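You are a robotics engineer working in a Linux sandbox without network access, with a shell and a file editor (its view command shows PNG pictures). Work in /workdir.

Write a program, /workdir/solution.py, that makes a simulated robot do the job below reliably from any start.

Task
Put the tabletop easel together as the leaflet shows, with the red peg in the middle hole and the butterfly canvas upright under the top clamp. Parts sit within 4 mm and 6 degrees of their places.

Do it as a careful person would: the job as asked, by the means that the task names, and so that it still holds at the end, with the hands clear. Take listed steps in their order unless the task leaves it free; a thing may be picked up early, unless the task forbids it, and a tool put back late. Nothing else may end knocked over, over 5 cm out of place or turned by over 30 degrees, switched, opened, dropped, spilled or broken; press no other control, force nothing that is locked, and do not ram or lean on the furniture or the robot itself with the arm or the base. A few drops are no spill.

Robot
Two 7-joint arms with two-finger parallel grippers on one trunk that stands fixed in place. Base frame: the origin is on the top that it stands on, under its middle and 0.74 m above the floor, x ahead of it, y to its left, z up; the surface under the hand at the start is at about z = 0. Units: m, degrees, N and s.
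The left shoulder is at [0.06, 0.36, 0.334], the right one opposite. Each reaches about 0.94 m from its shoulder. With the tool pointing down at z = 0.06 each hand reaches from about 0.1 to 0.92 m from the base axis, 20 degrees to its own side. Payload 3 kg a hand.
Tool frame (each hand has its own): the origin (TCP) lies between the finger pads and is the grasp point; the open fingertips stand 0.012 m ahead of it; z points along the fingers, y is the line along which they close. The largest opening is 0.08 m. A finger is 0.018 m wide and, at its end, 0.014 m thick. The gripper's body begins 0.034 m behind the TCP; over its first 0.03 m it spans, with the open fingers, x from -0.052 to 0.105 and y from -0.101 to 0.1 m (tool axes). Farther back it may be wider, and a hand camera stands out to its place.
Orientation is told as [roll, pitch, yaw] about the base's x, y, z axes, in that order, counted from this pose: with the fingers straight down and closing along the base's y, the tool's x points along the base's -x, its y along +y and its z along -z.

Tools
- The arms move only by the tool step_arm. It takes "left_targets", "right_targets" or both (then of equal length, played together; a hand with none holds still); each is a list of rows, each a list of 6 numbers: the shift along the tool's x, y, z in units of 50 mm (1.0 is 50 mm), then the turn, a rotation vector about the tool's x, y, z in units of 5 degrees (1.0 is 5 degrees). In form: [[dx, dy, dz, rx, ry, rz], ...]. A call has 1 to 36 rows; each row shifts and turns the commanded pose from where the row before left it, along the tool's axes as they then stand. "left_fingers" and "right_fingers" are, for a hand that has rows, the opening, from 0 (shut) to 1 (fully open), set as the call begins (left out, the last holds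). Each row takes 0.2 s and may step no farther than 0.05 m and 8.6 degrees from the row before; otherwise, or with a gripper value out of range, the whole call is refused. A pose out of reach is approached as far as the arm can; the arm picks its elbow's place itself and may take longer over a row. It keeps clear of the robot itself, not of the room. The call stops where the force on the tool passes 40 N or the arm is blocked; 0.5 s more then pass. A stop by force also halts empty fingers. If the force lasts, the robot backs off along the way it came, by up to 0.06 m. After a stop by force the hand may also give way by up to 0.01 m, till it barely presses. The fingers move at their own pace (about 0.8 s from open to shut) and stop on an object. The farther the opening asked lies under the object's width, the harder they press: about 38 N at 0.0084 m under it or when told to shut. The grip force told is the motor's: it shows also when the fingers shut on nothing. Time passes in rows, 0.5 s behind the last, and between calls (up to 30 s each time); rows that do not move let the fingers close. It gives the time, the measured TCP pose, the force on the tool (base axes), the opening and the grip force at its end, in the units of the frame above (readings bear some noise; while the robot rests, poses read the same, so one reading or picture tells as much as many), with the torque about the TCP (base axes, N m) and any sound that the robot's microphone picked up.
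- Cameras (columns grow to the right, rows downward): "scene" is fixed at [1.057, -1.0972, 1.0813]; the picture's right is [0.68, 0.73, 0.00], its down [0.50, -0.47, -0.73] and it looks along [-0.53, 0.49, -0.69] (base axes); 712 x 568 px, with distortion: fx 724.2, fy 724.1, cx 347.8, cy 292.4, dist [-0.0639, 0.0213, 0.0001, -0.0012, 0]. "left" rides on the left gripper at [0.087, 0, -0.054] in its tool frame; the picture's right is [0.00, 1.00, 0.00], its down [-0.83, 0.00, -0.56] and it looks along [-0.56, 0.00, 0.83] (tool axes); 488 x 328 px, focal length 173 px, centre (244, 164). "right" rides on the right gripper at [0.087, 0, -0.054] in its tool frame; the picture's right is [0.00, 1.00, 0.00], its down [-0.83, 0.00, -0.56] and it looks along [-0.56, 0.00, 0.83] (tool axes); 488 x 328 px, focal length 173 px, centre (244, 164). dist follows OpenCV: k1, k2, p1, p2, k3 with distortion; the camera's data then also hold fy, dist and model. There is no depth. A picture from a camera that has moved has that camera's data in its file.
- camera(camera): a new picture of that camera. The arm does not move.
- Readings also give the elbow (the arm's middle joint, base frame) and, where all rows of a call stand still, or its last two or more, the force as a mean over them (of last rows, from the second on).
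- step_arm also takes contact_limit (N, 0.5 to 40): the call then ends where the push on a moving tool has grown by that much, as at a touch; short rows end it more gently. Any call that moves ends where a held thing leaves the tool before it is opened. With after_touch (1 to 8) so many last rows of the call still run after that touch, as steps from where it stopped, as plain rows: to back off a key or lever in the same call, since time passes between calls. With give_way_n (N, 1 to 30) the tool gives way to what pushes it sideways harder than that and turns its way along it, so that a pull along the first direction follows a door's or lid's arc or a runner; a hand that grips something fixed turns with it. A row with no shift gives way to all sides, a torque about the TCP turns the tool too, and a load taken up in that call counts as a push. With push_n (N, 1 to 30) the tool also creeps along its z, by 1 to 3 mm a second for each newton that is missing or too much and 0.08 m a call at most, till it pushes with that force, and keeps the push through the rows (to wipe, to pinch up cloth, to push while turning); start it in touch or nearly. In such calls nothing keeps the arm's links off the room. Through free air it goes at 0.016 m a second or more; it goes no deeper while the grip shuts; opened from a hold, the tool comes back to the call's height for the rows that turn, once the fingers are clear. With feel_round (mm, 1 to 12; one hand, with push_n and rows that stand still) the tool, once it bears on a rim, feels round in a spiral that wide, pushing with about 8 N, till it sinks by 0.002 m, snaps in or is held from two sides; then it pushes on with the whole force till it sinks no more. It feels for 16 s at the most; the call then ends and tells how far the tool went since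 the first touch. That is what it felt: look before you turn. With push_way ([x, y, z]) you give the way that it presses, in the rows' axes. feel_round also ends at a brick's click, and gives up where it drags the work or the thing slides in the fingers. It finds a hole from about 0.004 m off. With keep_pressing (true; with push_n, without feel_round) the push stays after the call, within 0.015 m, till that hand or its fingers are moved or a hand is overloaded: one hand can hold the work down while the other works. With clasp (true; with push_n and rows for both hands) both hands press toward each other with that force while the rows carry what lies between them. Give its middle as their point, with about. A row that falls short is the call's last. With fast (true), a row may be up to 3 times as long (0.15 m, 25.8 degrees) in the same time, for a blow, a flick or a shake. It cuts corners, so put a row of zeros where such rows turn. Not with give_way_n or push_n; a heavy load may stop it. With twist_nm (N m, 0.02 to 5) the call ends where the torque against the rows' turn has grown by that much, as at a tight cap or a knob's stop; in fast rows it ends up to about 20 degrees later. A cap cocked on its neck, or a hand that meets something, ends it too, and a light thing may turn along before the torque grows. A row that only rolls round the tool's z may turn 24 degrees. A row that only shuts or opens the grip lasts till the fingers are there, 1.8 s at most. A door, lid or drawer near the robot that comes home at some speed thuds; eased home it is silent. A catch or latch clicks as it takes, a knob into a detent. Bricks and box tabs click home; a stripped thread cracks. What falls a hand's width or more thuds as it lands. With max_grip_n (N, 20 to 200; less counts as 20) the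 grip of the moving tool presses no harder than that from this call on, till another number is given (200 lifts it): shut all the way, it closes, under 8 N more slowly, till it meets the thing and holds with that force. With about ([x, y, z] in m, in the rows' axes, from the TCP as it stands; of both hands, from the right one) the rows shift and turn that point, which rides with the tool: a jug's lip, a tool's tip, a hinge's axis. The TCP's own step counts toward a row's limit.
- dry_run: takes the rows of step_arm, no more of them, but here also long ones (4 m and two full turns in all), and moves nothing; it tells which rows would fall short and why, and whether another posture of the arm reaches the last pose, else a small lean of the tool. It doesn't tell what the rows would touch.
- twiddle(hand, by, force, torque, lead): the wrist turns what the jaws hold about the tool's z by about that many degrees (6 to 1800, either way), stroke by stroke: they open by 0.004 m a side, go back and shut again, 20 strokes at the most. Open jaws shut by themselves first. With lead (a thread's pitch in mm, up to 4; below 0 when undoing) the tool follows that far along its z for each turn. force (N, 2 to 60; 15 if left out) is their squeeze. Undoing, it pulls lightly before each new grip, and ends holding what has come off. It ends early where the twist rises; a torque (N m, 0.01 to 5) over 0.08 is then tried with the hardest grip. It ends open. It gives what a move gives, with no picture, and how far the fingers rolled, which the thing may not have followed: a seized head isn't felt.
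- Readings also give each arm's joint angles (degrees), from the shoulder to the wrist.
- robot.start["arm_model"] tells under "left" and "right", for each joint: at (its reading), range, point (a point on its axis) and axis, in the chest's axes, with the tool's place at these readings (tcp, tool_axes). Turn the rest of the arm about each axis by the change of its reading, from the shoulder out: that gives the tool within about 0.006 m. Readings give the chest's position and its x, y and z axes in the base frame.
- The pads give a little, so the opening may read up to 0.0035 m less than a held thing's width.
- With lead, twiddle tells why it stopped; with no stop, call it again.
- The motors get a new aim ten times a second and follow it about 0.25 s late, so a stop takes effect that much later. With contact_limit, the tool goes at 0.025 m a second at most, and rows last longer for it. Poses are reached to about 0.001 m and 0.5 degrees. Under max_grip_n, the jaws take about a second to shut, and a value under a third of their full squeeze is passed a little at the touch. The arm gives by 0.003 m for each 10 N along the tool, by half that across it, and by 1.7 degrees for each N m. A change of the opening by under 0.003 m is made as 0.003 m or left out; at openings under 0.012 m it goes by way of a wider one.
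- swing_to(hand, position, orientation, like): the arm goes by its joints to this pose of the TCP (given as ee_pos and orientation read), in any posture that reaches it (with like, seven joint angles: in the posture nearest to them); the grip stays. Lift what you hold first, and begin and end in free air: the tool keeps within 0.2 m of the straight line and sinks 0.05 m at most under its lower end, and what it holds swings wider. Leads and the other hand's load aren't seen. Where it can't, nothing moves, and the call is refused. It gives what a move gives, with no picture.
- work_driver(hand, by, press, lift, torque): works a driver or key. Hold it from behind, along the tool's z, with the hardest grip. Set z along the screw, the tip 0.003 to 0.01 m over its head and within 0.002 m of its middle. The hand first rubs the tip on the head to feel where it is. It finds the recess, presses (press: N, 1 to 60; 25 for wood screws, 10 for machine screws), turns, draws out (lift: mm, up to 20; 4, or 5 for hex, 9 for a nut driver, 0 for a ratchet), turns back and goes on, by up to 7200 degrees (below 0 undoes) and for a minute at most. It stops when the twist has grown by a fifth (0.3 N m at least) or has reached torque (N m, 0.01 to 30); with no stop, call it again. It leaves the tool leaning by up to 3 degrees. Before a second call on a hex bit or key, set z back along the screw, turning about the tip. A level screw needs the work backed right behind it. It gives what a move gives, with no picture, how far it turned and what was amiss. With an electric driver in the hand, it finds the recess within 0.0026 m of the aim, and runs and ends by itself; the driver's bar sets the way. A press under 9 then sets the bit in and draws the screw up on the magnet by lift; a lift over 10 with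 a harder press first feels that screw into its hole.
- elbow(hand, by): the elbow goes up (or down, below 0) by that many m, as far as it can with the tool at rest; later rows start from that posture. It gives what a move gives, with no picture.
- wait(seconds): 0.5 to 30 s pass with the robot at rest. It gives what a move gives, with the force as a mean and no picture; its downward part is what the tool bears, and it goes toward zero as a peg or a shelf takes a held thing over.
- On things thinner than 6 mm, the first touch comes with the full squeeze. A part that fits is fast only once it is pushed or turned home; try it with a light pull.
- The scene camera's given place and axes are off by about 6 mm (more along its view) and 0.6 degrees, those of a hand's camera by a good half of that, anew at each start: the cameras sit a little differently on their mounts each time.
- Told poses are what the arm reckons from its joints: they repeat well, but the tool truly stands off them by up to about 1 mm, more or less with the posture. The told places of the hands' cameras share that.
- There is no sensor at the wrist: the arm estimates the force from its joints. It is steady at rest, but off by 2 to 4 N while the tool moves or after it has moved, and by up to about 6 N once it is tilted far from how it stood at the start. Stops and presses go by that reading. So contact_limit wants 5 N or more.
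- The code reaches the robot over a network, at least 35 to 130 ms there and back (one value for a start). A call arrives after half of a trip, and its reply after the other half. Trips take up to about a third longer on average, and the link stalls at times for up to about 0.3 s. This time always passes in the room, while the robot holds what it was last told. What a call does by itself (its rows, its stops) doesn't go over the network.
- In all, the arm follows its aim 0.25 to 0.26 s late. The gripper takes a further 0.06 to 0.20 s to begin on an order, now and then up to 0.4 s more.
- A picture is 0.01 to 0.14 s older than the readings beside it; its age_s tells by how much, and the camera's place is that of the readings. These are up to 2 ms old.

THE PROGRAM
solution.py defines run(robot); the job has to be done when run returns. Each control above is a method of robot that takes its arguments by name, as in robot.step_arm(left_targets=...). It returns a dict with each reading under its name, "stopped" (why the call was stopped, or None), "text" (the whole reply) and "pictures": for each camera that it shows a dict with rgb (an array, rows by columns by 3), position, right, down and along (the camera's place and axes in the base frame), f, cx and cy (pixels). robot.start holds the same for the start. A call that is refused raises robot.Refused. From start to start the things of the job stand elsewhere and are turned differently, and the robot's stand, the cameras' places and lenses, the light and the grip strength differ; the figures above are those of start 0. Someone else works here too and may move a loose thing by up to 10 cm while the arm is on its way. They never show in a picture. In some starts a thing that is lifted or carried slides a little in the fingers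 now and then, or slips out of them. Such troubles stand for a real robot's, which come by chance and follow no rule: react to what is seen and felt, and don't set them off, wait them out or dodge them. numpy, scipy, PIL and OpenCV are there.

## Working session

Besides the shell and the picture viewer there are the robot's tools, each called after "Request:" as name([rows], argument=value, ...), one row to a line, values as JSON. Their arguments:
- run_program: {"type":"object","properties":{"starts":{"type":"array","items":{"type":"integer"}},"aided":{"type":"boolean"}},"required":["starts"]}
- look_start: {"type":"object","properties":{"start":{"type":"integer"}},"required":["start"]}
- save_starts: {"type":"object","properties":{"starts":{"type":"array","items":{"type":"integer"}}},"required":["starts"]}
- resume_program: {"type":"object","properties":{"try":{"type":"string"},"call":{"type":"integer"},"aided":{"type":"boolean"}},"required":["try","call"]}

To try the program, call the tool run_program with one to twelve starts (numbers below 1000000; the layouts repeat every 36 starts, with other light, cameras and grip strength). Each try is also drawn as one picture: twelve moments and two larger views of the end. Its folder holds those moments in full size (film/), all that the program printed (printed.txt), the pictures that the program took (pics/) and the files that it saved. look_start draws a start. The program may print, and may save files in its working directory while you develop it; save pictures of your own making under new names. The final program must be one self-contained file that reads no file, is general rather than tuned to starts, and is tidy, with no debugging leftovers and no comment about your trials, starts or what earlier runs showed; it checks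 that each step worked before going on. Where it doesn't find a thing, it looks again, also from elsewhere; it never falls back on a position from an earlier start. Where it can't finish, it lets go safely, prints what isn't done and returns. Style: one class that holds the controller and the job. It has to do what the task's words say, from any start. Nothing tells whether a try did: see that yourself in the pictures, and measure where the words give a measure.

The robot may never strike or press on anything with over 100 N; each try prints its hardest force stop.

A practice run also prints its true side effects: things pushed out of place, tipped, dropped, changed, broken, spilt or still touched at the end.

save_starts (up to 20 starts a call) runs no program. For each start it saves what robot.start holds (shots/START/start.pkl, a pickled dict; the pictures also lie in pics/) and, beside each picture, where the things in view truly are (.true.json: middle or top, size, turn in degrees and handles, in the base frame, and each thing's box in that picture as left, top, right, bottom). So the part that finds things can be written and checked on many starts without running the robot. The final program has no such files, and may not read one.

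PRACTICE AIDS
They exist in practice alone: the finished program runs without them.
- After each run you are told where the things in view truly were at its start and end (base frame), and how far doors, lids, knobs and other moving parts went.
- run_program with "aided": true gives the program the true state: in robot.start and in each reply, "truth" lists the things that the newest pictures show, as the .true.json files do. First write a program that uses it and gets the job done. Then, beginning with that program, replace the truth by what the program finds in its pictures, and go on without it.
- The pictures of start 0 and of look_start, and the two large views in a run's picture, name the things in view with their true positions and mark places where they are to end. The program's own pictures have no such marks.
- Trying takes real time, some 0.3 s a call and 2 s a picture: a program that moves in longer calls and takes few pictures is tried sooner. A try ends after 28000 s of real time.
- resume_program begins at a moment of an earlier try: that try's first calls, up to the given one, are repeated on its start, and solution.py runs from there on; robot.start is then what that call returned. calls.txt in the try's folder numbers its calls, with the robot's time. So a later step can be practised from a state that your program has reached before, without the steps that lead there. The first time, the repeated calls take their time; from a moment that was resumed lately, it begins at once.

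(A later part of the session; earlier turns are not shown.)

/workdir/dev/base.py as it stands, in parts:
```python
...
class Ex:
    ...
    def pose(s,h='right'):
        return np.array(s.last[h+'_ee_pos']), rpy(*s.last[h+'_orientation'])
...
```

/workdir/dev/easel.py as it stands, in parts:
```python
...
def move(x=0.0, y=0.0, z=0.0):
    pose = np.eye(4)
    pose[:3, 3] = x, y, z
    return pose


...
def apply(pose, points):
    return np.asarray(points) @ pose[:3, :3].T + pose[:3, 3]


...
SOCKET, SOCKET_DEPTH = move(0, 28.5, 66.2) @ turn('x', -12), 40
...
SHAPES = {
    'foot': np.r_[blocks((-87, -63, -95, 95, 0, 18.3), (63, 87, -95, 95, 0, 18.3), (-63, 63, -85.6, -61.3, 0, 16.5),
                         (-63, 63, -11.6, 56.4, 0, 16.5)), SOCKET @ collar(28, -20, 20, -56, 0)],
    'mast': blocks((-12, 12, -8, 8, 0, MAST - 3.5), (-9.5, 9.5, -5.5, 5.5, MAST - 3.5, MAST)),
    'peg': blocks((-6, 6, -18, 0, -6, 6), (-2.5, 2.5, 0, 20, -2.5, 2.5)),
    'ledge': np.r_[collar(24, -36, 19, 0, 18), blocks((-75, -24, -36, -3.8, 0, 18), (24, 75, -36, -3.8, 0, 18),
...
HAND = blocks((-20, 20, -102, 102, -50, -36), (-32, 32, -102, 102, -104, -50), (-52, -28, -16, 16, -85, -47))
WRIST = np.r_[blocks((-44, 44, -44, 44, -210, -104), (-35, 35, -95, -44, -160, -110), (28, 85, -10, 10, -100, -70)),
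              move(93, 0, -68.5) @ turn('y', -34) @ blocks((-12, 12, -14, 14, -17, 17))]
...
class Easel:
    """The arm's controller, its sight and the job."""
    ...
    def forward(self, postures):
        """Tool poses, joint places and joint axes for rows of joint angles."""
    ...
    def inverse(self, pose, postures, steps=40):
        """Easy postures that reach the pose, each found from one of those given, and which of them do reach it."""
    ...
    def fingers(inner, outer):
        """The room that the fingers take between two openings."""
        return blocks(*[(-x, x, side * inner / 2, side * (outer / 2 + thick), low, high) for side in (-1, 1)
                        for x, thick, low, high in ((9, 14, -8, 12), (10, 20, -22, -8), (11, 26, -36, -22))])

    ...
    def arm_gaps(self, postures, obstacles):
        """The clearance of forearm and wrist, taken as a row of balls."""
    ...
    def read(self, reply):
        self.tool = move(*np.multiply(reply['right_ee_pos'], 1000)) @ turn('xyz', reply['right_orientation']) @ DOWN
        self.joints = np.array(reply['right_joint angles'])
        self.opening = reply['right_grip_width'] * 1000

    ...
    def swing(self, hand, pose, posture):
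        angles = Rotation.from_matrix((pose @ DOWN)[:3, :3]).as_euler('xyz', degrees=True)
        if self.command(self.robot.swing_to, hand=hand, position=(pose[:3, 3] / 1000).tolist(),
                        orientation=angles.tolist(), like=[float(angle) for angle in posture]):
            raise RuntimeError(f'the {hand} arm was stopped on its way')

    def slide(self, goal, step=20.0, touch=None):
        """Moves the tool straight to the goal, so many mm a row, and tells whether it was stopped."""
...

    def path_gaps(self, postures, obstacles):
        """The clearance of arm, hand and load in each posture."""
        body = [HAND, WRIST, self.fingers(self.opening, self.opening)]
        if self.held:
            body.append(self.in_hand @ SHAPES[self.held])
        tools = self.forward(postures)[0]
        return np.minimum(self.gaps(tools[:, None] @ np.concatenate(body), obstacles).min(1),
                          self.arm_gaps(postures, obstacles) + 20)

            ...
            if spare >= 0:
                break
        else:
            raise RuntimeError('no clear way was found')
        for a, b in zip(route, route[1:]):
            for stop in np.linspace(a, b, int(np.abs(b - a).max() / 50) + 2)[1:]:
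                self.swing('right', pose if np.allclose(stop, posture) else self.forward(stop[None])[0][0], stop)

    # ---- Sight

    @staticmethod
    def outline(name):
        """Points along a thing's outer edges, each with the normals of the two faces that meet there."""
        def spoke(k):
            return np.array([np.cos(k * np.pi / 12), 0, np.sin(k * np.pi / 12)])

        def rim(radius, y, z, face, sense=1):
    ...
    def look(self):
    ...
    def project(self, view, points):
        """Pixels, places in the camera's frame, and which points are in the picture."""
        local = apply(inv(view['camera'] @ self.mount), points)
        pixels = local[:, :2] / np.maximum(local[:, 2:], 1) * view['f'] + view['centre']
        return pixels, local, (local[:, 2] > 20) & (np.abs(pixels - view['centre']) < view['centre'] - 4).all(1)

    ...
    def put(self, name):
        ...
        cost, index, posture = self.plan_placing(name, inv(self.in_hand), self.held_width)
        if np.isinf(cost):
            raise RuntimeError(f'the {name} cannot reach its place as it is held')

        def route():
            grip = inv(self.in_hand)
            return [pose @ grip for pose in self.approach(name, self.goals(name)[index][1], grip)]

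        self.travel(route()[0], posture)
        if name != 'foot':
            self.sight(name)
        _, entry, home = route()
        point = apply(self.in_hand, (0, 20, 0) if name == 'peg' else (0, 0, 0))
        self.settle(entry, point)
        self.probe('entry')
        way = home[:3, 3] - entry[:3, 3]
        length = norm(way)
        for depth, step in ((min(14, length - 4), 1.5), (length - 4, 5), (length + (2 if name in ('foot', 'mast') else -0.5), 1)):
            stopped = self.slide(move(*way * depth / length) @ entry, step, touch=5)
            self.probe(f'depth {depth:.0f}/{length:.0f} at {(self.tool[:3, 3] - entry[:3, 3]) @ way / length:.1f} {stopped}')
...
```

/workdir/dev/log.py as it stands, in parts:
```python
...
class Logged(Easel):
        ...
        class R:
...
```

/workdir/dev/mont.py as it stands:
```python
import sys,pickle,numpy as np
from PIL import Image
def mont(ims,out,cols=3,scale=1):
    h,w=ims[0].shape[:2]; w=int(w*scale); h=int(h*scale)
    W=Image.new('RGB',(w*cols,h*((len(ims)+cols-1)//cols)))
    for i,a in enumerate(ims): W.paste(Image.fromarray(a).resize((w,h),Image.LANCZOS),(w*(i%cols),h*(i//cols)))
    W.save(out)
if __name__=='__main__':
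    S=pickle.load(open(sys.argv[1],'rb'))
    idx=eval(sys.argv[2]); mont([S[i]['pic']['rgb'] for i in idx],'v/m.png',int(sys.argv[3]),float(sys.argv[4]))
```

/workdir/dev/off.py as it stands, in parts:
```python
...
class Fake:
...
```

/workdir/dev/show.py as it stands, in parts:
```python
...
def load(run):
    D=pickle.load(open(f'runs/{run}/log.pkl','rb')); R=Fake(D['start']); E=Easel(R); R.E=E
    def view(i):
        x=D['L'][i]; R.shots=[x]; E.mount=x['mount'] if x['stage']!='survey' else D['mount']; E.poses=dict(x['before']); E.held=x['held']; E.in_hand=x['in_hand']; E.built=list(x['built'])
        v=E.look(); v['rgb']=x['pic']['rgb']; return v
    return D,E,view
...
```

View /workdir/v/m.png

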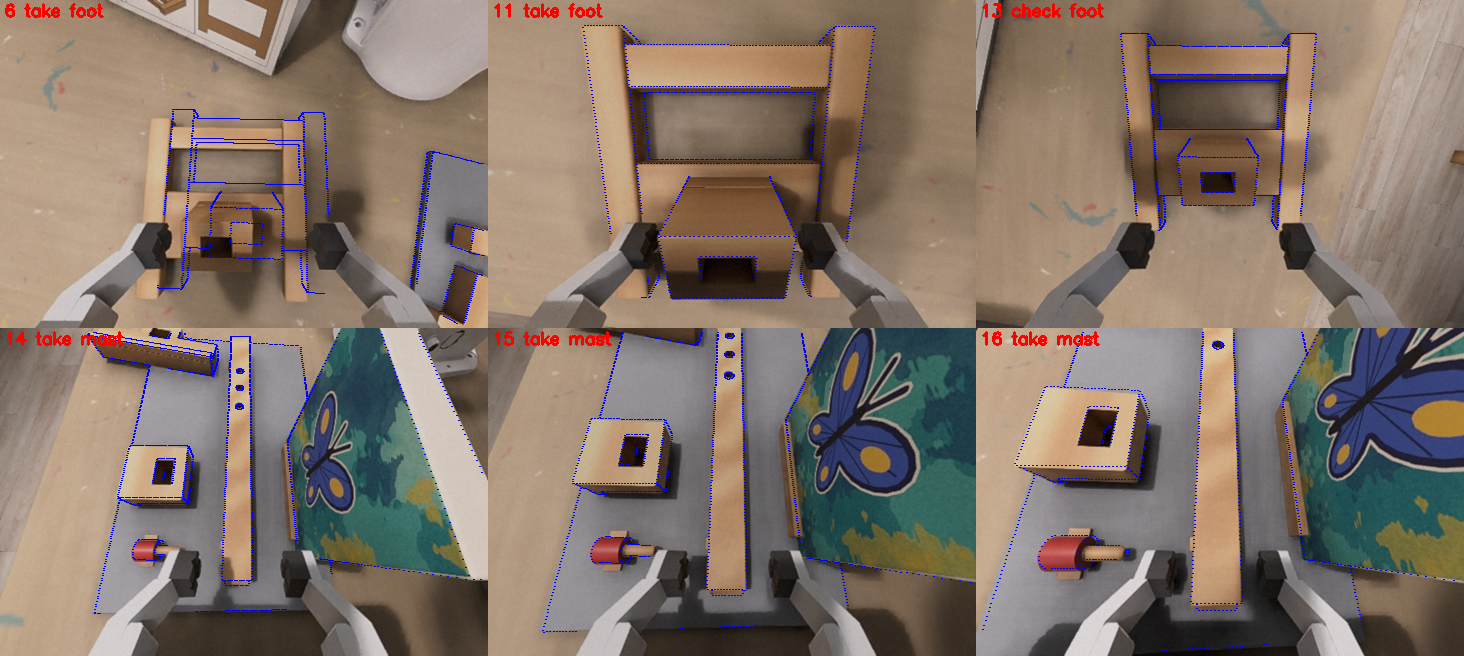

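```bash
cd /workdir && python3 - <<'EOF'
s=open('dev/easel.py').read()
a=s.index("    def path_gaps("); b=s.index("    # ---- Sight")
s=s[:a]+'''    def hand_gaps(self, tools, obstacles):
        """The clearance of the hand and its load at each tool pose."""
        body = [HAND, WRIST, self.fingers(self.opening, self.opening)]
        if self.held:
            body.append(self.in_hand @ SHAPES[self.held])
        return self.gaps(np.array(tools)[:, None] @ np.concatenate(body), obstacles).min(1)

    def open_air(self, pose, obstacles):
        """The lowest pose straight above this one where the hand and its load have room to swing."""
        poses = [move(z=rise) @ pose for rise in range(0, 220, 10)]
        gaps = self.hand_gaps(poses, obstacles)
        passable = np.minimum.accumulate(gaps) > min(gaps[0], 4) - 1
        return poses[np.argmax(np.minimum(gaps, 25) * passable)]

    def route(self, ends, obstacles):
        """Postures that lead clear of everything from one posture to another, by a detour if need be."""
        random = np.random.default_rng(0)
        best = (-np.inf, None)
        for trial in range(80):
            stops = list(ends)
            for share in ((0.5,), (0.05, 0.95), (0.3,), (0.7,))[trial % 4] if trial else ():
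                between = ends[:1] + share * (ends[1] - ends[0])
                shift = random.uniform((-40, -120, 30), (160, 120, 260)) * min(1, 0.2 + trial / 20)
                stops.insert(-1, self.inverse(move(*shift) @ self.forward(between)[0][0], between, 20)[0][0])
            postures = np.concatenate([np.linspace(a, b, int(np.abs(b - a).max() / 3) + 2) for a, b in zip(stops, stops[1:])])
            gaps = np.minimum(self.hand_gaps(self.forward(postures)[0], obstacles), self.arm_gaps(postures, obstacles) + 20)
            wanted = np.minimum(25 if self.held == 'foot' else 45, 18 + np.abs(postures[:, None] - ends).max(2).min(1))
            best = max(best, ((gaps / wanted).min(), stops), key=lambda option: option[0])
            if best[0] >= 1 - trial / 150:
                return best[1]
        raise RuntimeError('no clear way was found')

    def travel(self, pose, posture=None):
        """Rises to open air, swings the arm over and comes down to the pose."""
        obstacles = self.obstacles()
        if posture is None:
            cost, posture = self.posture([pose], obstacles)
            if np.isinf(cost):
                raise RuntimeError('a pose is out of reach')
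        raised, above = self.open_air(self.tool, obstacles), self.open_air(pose, obstacles)
        if raised[2, 3] > self.tool[2, 3] + 1:
            self.slide(raised)
        stops = self.route(np.array([self.joints, self.inverse(above, posture[None])[0][0]]), obstacles)
        for a, b in zip(stops, stops[1:]):
            for stop in np.linspace(a, b, int(np.abs(b - a).max() / 50) + 2)[1:]:
                self.swing('right', self.forward(stop[None])[0][0], stop)
        if above[2, 3] > pose[2, 3] + 1 and self.slide(pose, touch=8):
            raise RuntimeError('the hand met something on its way down')

'''+s[b:]
s=s.replace("def route():","def course():").replace("route()[0]","course()[0]").replace("= route()","= course()")
open('dev/easel.py','w').write(s)
EOF
cat dev/easel.py dev/log.py > solution.py; python3 -c "import solution"
```

```text
(no output)
```

Request:
run_program(starts=[37], aided=true)

```text
start 37: the program ran to its end; ended at 145 s after 112 calls; force stops 0; side effects: none; picture: runs/009_start37/film.png
truly, at the start (base frame, m): easel foot middle [0.288, -0.539, 0.035], turned -78.0 degrees; easel mast middle [0.289, -0.164, 0.021], turned 178.0 degrees; ledge peg middle [0.363, -0.047, 0.015], turned 88.0 degrees; canvas ledge middle [0.389, -0.307, 0.019], turned 168.0 degrees; butterfly canvas middle [0.227, -0.101, 0.071], turned 88.0 degrees; top clamp middle [0.368, -0.115, 0.02], turned 88.0 degrees; easel parts board middle [0.304, -0.164, 0.01], turned 88.0 degrees
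truly, at the end (base frame, m): easel foot middle [0.343, -0.691, 0.035], turned -170.0 degrees; easel mast middle [0.393, -0.913, 0.008], turned -163.0 degrees; ledge peg middle [0.389, -0.775, 0.009], turned 173.0 degrees; canvas ledge middle [0.389, -0.306, 0.019], turned 168.0 degrees; butterfly canvas middle [0.227, -0.101, 0.071], turned 88.0 degrees; top clamp middle [0.368, -0.115, 0.02], turned 88.0 degrees; easel parts board middle [0.304, -0.164, 0.01], turned 88.0 degrees
the ledge slipped out of the fingers
ion, another exception occurred:

Traceback (most recent call last):
  File "solution.py", line 807, in run
    try: E.run()
         ~~~~~^^
  File "solution.py", line 741, in run
    self.find(name)
    ~~~~~~~~~^^^^^^
  File "solution.py", line 797, in f
    try: return getattr(Easel, m)(s, *a, **k)
                ~~~~~~~~~~~~~~~~~^^^^^^^^^^^^
  File "solution.py", line 642, in find
    near = [((np.clip(x, 350, 480), y + side * 50, 330), -side * 45, 15) for side in (-1, 1)]
                      ^
UnboundLocalError: cannot access local variable 'x' where it is not associated with a value

built 3 cpu 9
```

```bash
cd /workdir && sed -n '/take mast/,$p' runs/009_start37/notes.txt | cut -c1-210
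```

```text
[54 take mast] grip [  0.   2. 276. 105. 105. -36.] 24 46 [ 47.  31.  16. 119. -24.  83.  -9.]
[65 take mast] slide () {'touch': 8} err [-0.2 -0.2  0.1 -0.1 -0.1  0.1] F [-2.5, -1.1, -1.2] w 45.9 q [ 50  30  14 120 -23  83 -10] 
[65 take mast] fit v [11] mast 0.79 [ 0.5  0.4  0.2  0.2  0.3 -0. ]
[65 take mast] fit v [11] mast 0.79 [-0.  -0.  -0.   0.   0.3  0. ]
[68 take mast] slide (4,) {'touch': 6} err [-0.1  0.5 -0.1 -0.2  0.1  0.2] F [-1.9, 1.5, -1.9] w 45.9 q [ 50  35  13 118 -24  80  -9] 
[68 take mast] fit v [12] mast 0.77 [-0.2 -0.5  0.  -0.1  0.6 -0. ]
[68 take mast] fit v [11, 12] mast 0.79 [-0.1  0.4  0.1  0.2  1.2  0. ]
[70 take mast] slide (4,) {'touch': 6} err [-0.   0.1  0.  -0.  -0.  -0.4] F [-2.1, -0.9, -1.7] w 45.9 q [ 49  39  13 117 -25  78 -10] 
[70 take mast] fit v [13] mast 0.78 [ 0.4  0.9  0.2 -1.1  0.6  0. ]
[70 take mast] fit v [11, 12, 13] mast 0.76 [-0.3 -0.8 -0.1  0.7 -0.2 -0. ]
[73 take mast] slide (10,) {} err [-0.7  0.1  0.3  0.1  0.2  0.2] F [-2.9, 1.2, -1.3] w 23.7 q [ 48  31  14 119 -23  83 -12] 
[74 put mast] slide () {} err [-0.  -0.3  0.3  0.   0.  -0. ] F [-1.8, 0.1, -1.7] w 23.7 q [ 48  24  16 120 -21  88 -15] 
[82 put mast] swing off [ -60.   51.   13.   20.   18.  151. -133.] [ -63.   47.   18.   29.   13.  146. -134.]
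[84 sight mast] fit v [14] foot 0.62 [-0.  -0.1 -1.1  0.  -0.  -0.2] mast 0.73 [-1.5 -0.   2.2  0.1  0.7 -0.1]
[86 put mast] slide (10,) {'touch': 8} err [-0.4 -0.2  0.7 -0.  -0.3 -0.1] F [0.1, 0.0, 0.4] w 23.7 q [ -56   27   -7   82   18  121 -162] 
[87 put mast] slide (10,) {'touch': 8} err [ 0.5 -0.5 -1.  -0.   0.3 -0.2] F [-0.2, 1.1, 0.9] w 23.7 q [ -56   27   -7   82   18  120 -162] 
[88 put mast] slide (10,) {'touch': 8} err [-0.5 -0.2  0.1 -0.   0.2 -0.2] F [-0.5, 0.7, 0.3] w 23.7 q [ -56   27   -7   82   18  120 -162] 
[89 put mast] slide (10,) {'touch': 8} err [ 0.4  0.4 -0.5  0.2 -0.   0.4] F [0.4, 0.9, -0.6] w 23.7 q [ -56   27   -8   82   18  120 -161] 
[89 put mast] entry
[90 put mast] STOP stopped in row 4 (right hand): the force on the tool changed by as much as was asked; the commanded pose now lies on the row's line, as far along as the tool got [0.9, 0.8, 1.5]
[90 put mast] slide (1.5,) {'touch': 5} err [-8.1  0.8 -9.8  0.2 -0.1  0.4] F [0.9, 0.8, 1.5] w 23.7 q [ -56   27   -8   82   18  120 -162] STOPPED
[90 put mast] depth 14/44 at 1.2 True
[93 put mast] slide (10,) {} err [-0.7  0.1  0.1 -0.   0.1  0.1] F [-1.1, 1.5, 0.3] w 39.7 q [ -59   38   -7   59   20  132 -160] 
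[93 check mast] fit v [16] mast 0.10 [-2.1 -2.4 -3.2  1.8  0.1  0.7]
[93 check mast] rel [-0.8 -3.2 39.5  1.7 -0.   0.3]
[93 take peg] grip [   0.  -18.    8. -116.  116.   21.] 17 39 [  26.   18.   14.  137.   14.   42. -148.]
[102 take peg] fit v [17] peg 0.58 [ 0.   0.2  0.  -0.  -0.   1.2]
[102 take peg] fit v [17] peg 0.58 [ 0. -0.  0. -0. -0.  0.]
[104 take peg] slide (4,) {'touch': 6} err [ 0.1  0.5  0.4 -0.1  0.2 -0.2] F [-1.7, 1.9, 0.1] w 39.7 q [  28   23   13  136   14   37 -150] 
[104 take peg] fit v [18] peg 0.52 [ 0.7  0.5  0.1 -0.  -0.  -2.3]
[104 take peg] fit v [17, 18] peg 0.56 [-0.4 -0.3  0.  -0.  -0.   1.3]
[106 take peg] slide (4,) {'touch': 6} err [-0.6  0.1  0.3  0.1  0.2  0.2] F [-0.6, -0.2, -1.7] w 39.7 q [  28   27   13  135   14   34 -149] 
[106 take peg] fit v [19] peg 0.60 [-2.7 -0.1 -0.1 -0.  -0.   1.8]
[106 take peg] fit v [17, 18, 19] peg 0.57 [ 2.2 -0.   0.2 -0.  -0.1 -0.6]
[109 take peg] slide (10,) {} err [-0.2 -0.3 -0.3 -0.1  0.   0. ] F [-0.7, 0.0, -0.1] w 16.3 q [  27   18   14  137   14   42 -148] 
[116 put peg] swing off [ -6.   4.  -4. 137. -26.  72.   1.] [  2.   4. -11. 138. -26.  72.   0.]
[118 put peg] swing off [-16.  -0.  -8. 138. -39.  81.  48.] [ -6.  -0. -18. 138. -39.  81.  48.]
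[120 put peg] slide () {'touch': 8} err [ 0.3 -0.5 -0.5 -0.5 -0.1  0. ] F [-1.7, -0.7, 0.6] w 16.2 q [-18  12 -13 136 -43  72  62] 
[120 sight peg] fit v [20] foot 0.61 [ 0.7 -1.2  1.  -0.3  0.   0.1] mast 0.15 [ 0.7 -1.2  1.  -0.3  0.   0.1] peg 0.58 [ 5.8  0.1 -2.7 -0.   6.7  0. ]
[120 sight peg] fit v [20] mast 0.26 [ 0.4  1.   1.7 -0.7 -0.5  0. ]
[122 put peg] slide (10,) {'touch': 8} err [-0.2  0.2 -0.   0.2  0.2  0.2] F [-2.8, -0.9, -1.1] w 16.0 q [-18  13 -14 134 -50  70  63] 
[122 put peg] entry
[125 put peg] slide (1.5,) {'touch': 5} err [-0.1  0.7 -0.1  0.1 -0.2 -0.1] F [-2.2, 1.6, -1.0] w 16.0 q [-18  15 -14 133 -50  69  62] 
[125 put peg] depth 14/23 at 14.1 False
[126 put peg] slide (5,) {'touch': 5} err [ 0.3 -0.6 -0.   0.1 -0.1 -0. ] F [-1.8, 1.8, -0.6] w 16.0 q [-18  15 -15 133 -50  69  62] 
[126 put peg] depth 19/23 at 18.7 False
[127 put peg] slide (1,) {'touch': 5} err [-0.7 -0.   0.2 -0.3  0.1 -0.2] F [-1.4, 1.8, -0.6] w 16.0 q [-19  15 -15 132 -50  68  61] 
[127 put peg] depth 23/23 at 23.2 False
[130 put peg] slide (10,) {} err [ 1.2 -0.1 -0.4 -0.  -0.1 -0.1] F [-1.6, -1.9, 0.2] w 32.0 q [-16  14 -12 128 -45  76  59] 
[130 check peg] fit v [22] peg 0.23 [0.4 0.1 1.6 0.2 0.  0.3]
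[130 check peg] rel [ -1.2   0.3   1.3  -0.2 -54.9   0.6]
[130 take ledge] grip [-62. -20.  17. 166.   0.  69.] 32.2 54.2 [ -5.  26.   8. 124.   7.  74.  12.]
[135 take ledge] fit v [23] ledge 0.75 [ 0.4  0.5 -0.2  0.2  0.2 -0. ]
[135 take ledge] fit v [23] ledge 0.75 [-0.  -0.  -0.1 -0.1  0.1  0. ]
[138 take ledge] slide (4,) {'touch': 6} err [-0.7  0.5 -0.4  0.2 -0.2  0. ] F [0.0, 0.2, 0.0] w 54.1 q [ -1  31   4 123   8  71  10] 
[138 take ledge] fit v [24] ledge 0.80 [ 0.2  0.1  0.1  0.7 -0.4 -0. ]
[138 take ledge] fit v [23, 24] ledge 0.78 [-0.1 -0.  -0.1 -0.3  0.1  0. ]
[140 take ledge] slide (4,) {'touch': 6} err [ 0.3  0.4 -0.4  0.2 -0.   0. ] F [-1.0, 1.3, -0.9] w 54.1 q [ -1  34   4 122   8  68   9] 
[140 take ledge] fit v [25] ledge 0.80 [ 0.1  0.1  0.2  0.7 -0.6 -0. ]
[140 take ledge] fit v [23, 24, 25] ledge 0.79 [-0.1 -0.  -0.1 -0.3  0.2  0. ]
[143 take ledge] STOP stopped in row 5 (right hand): the held thing left the tool; the commanded pose is now the measured one [-0.4, 1.2, -1.3]
[143 take ledge] TROUBLE the ledge slipped out of the fingers
[145 start] slide () {} err [ 0.2  0.1 -0.3  0.  -0.1  0. ] F [-0.7, 1.3, 0.0] w 9.9 q [ -2  20   5 125   9  80  10] 
```

```bash
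cd /workdir && python3 dev/show.py 009_start37 "[14,15,19,20]" 2 3 "(124,364,0,260)"
```

```text
(no output)
```

View /workdir/v/m.png

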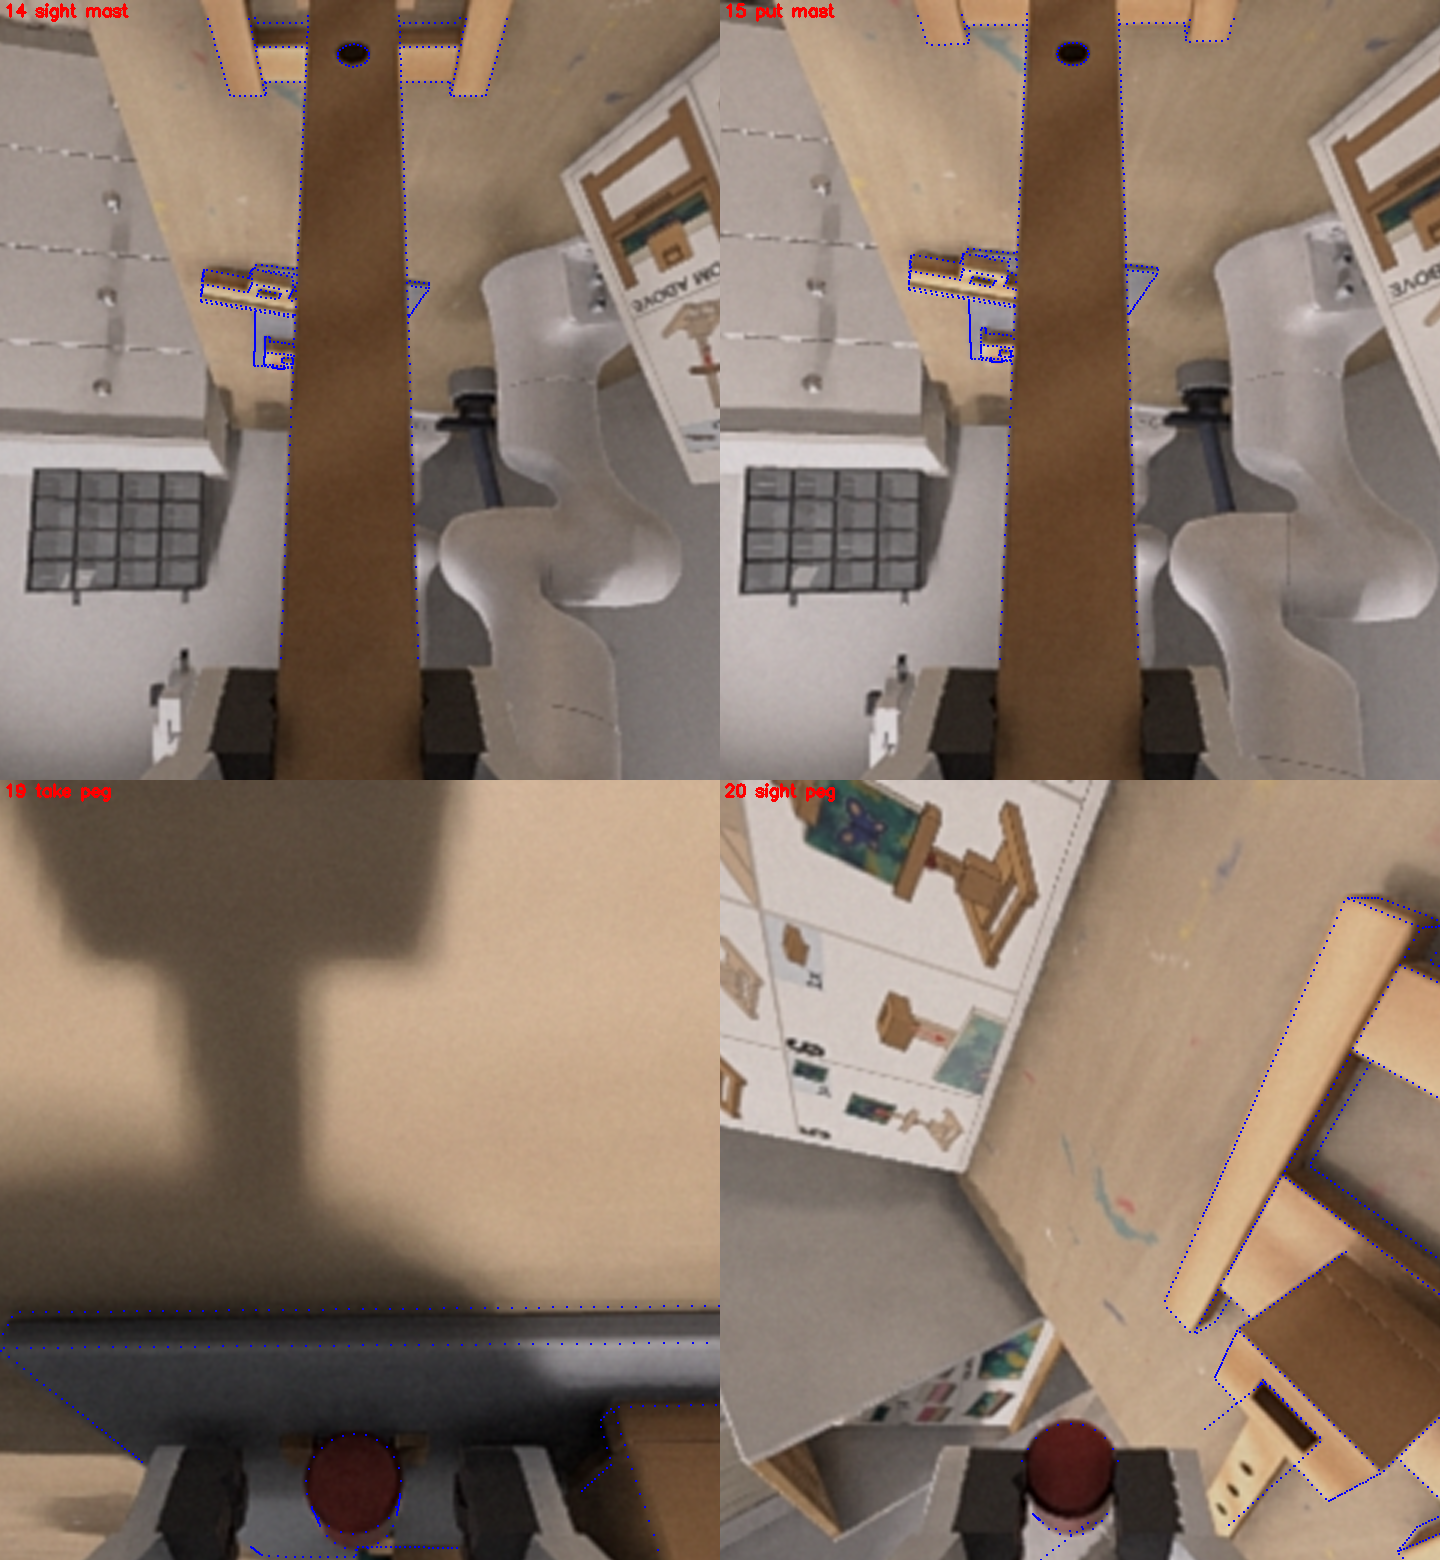

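```bash
cd /workdir && cat > dev/t.py <<'EOF'
from show import *
S=[s for s in pickle.load(open('runs/004_start20/shots.pkl','rb')) if s['cam']=='right']
mount,B=pickle.load(open('dev/b20.pkl','rb'))
st=pickle.load(open('shots/20/start.pkl','rb')); R=Fake(st); E=Easel(R); R.E=E; E.mount=mount
ims=[]
def crop(v,rgb,P,r=24,sc=8):
    px,loc,ins=E.project(v,P[None]); u,w=px[0].round().astype(int)
    if not ins[0] or u<r or w<r or u>488-r or w>285-r: return None
    return loc[0,2],cv2.resize(rgb[w-r:w+r,u-r:u+r],None,fx=sc,fy=sc,interpolation=cv2.INTER_CUBIC)
for end in (-143,143):
    c=[]
    for s in S:
        R.shots=[s]; v=E.look(); x=crop(v,s['pic']['rgb'],apply(B,(end,15,21)))
        if x: c.append(x)
    c.sort(key=lambda x:x[0]); ims+=[x[1] for x in c[:4 if end<0 else 2]]; print([round(x[0]) for x in c[:4]])
D,E,view=load('009_start37')
for i in (8,20):
    v=view(i); x=crop(v,v['rgb'],apply(E.poses['foot']@SOCKET,(0,0,0)),32,6)
    if x: ims.append(x[1])
mont(ims,'v/m.png',4,1)
EOF
python3 dev/t.py
```

```text
[126, 127, 130, 130]
[143, 163, 176, 177]
```

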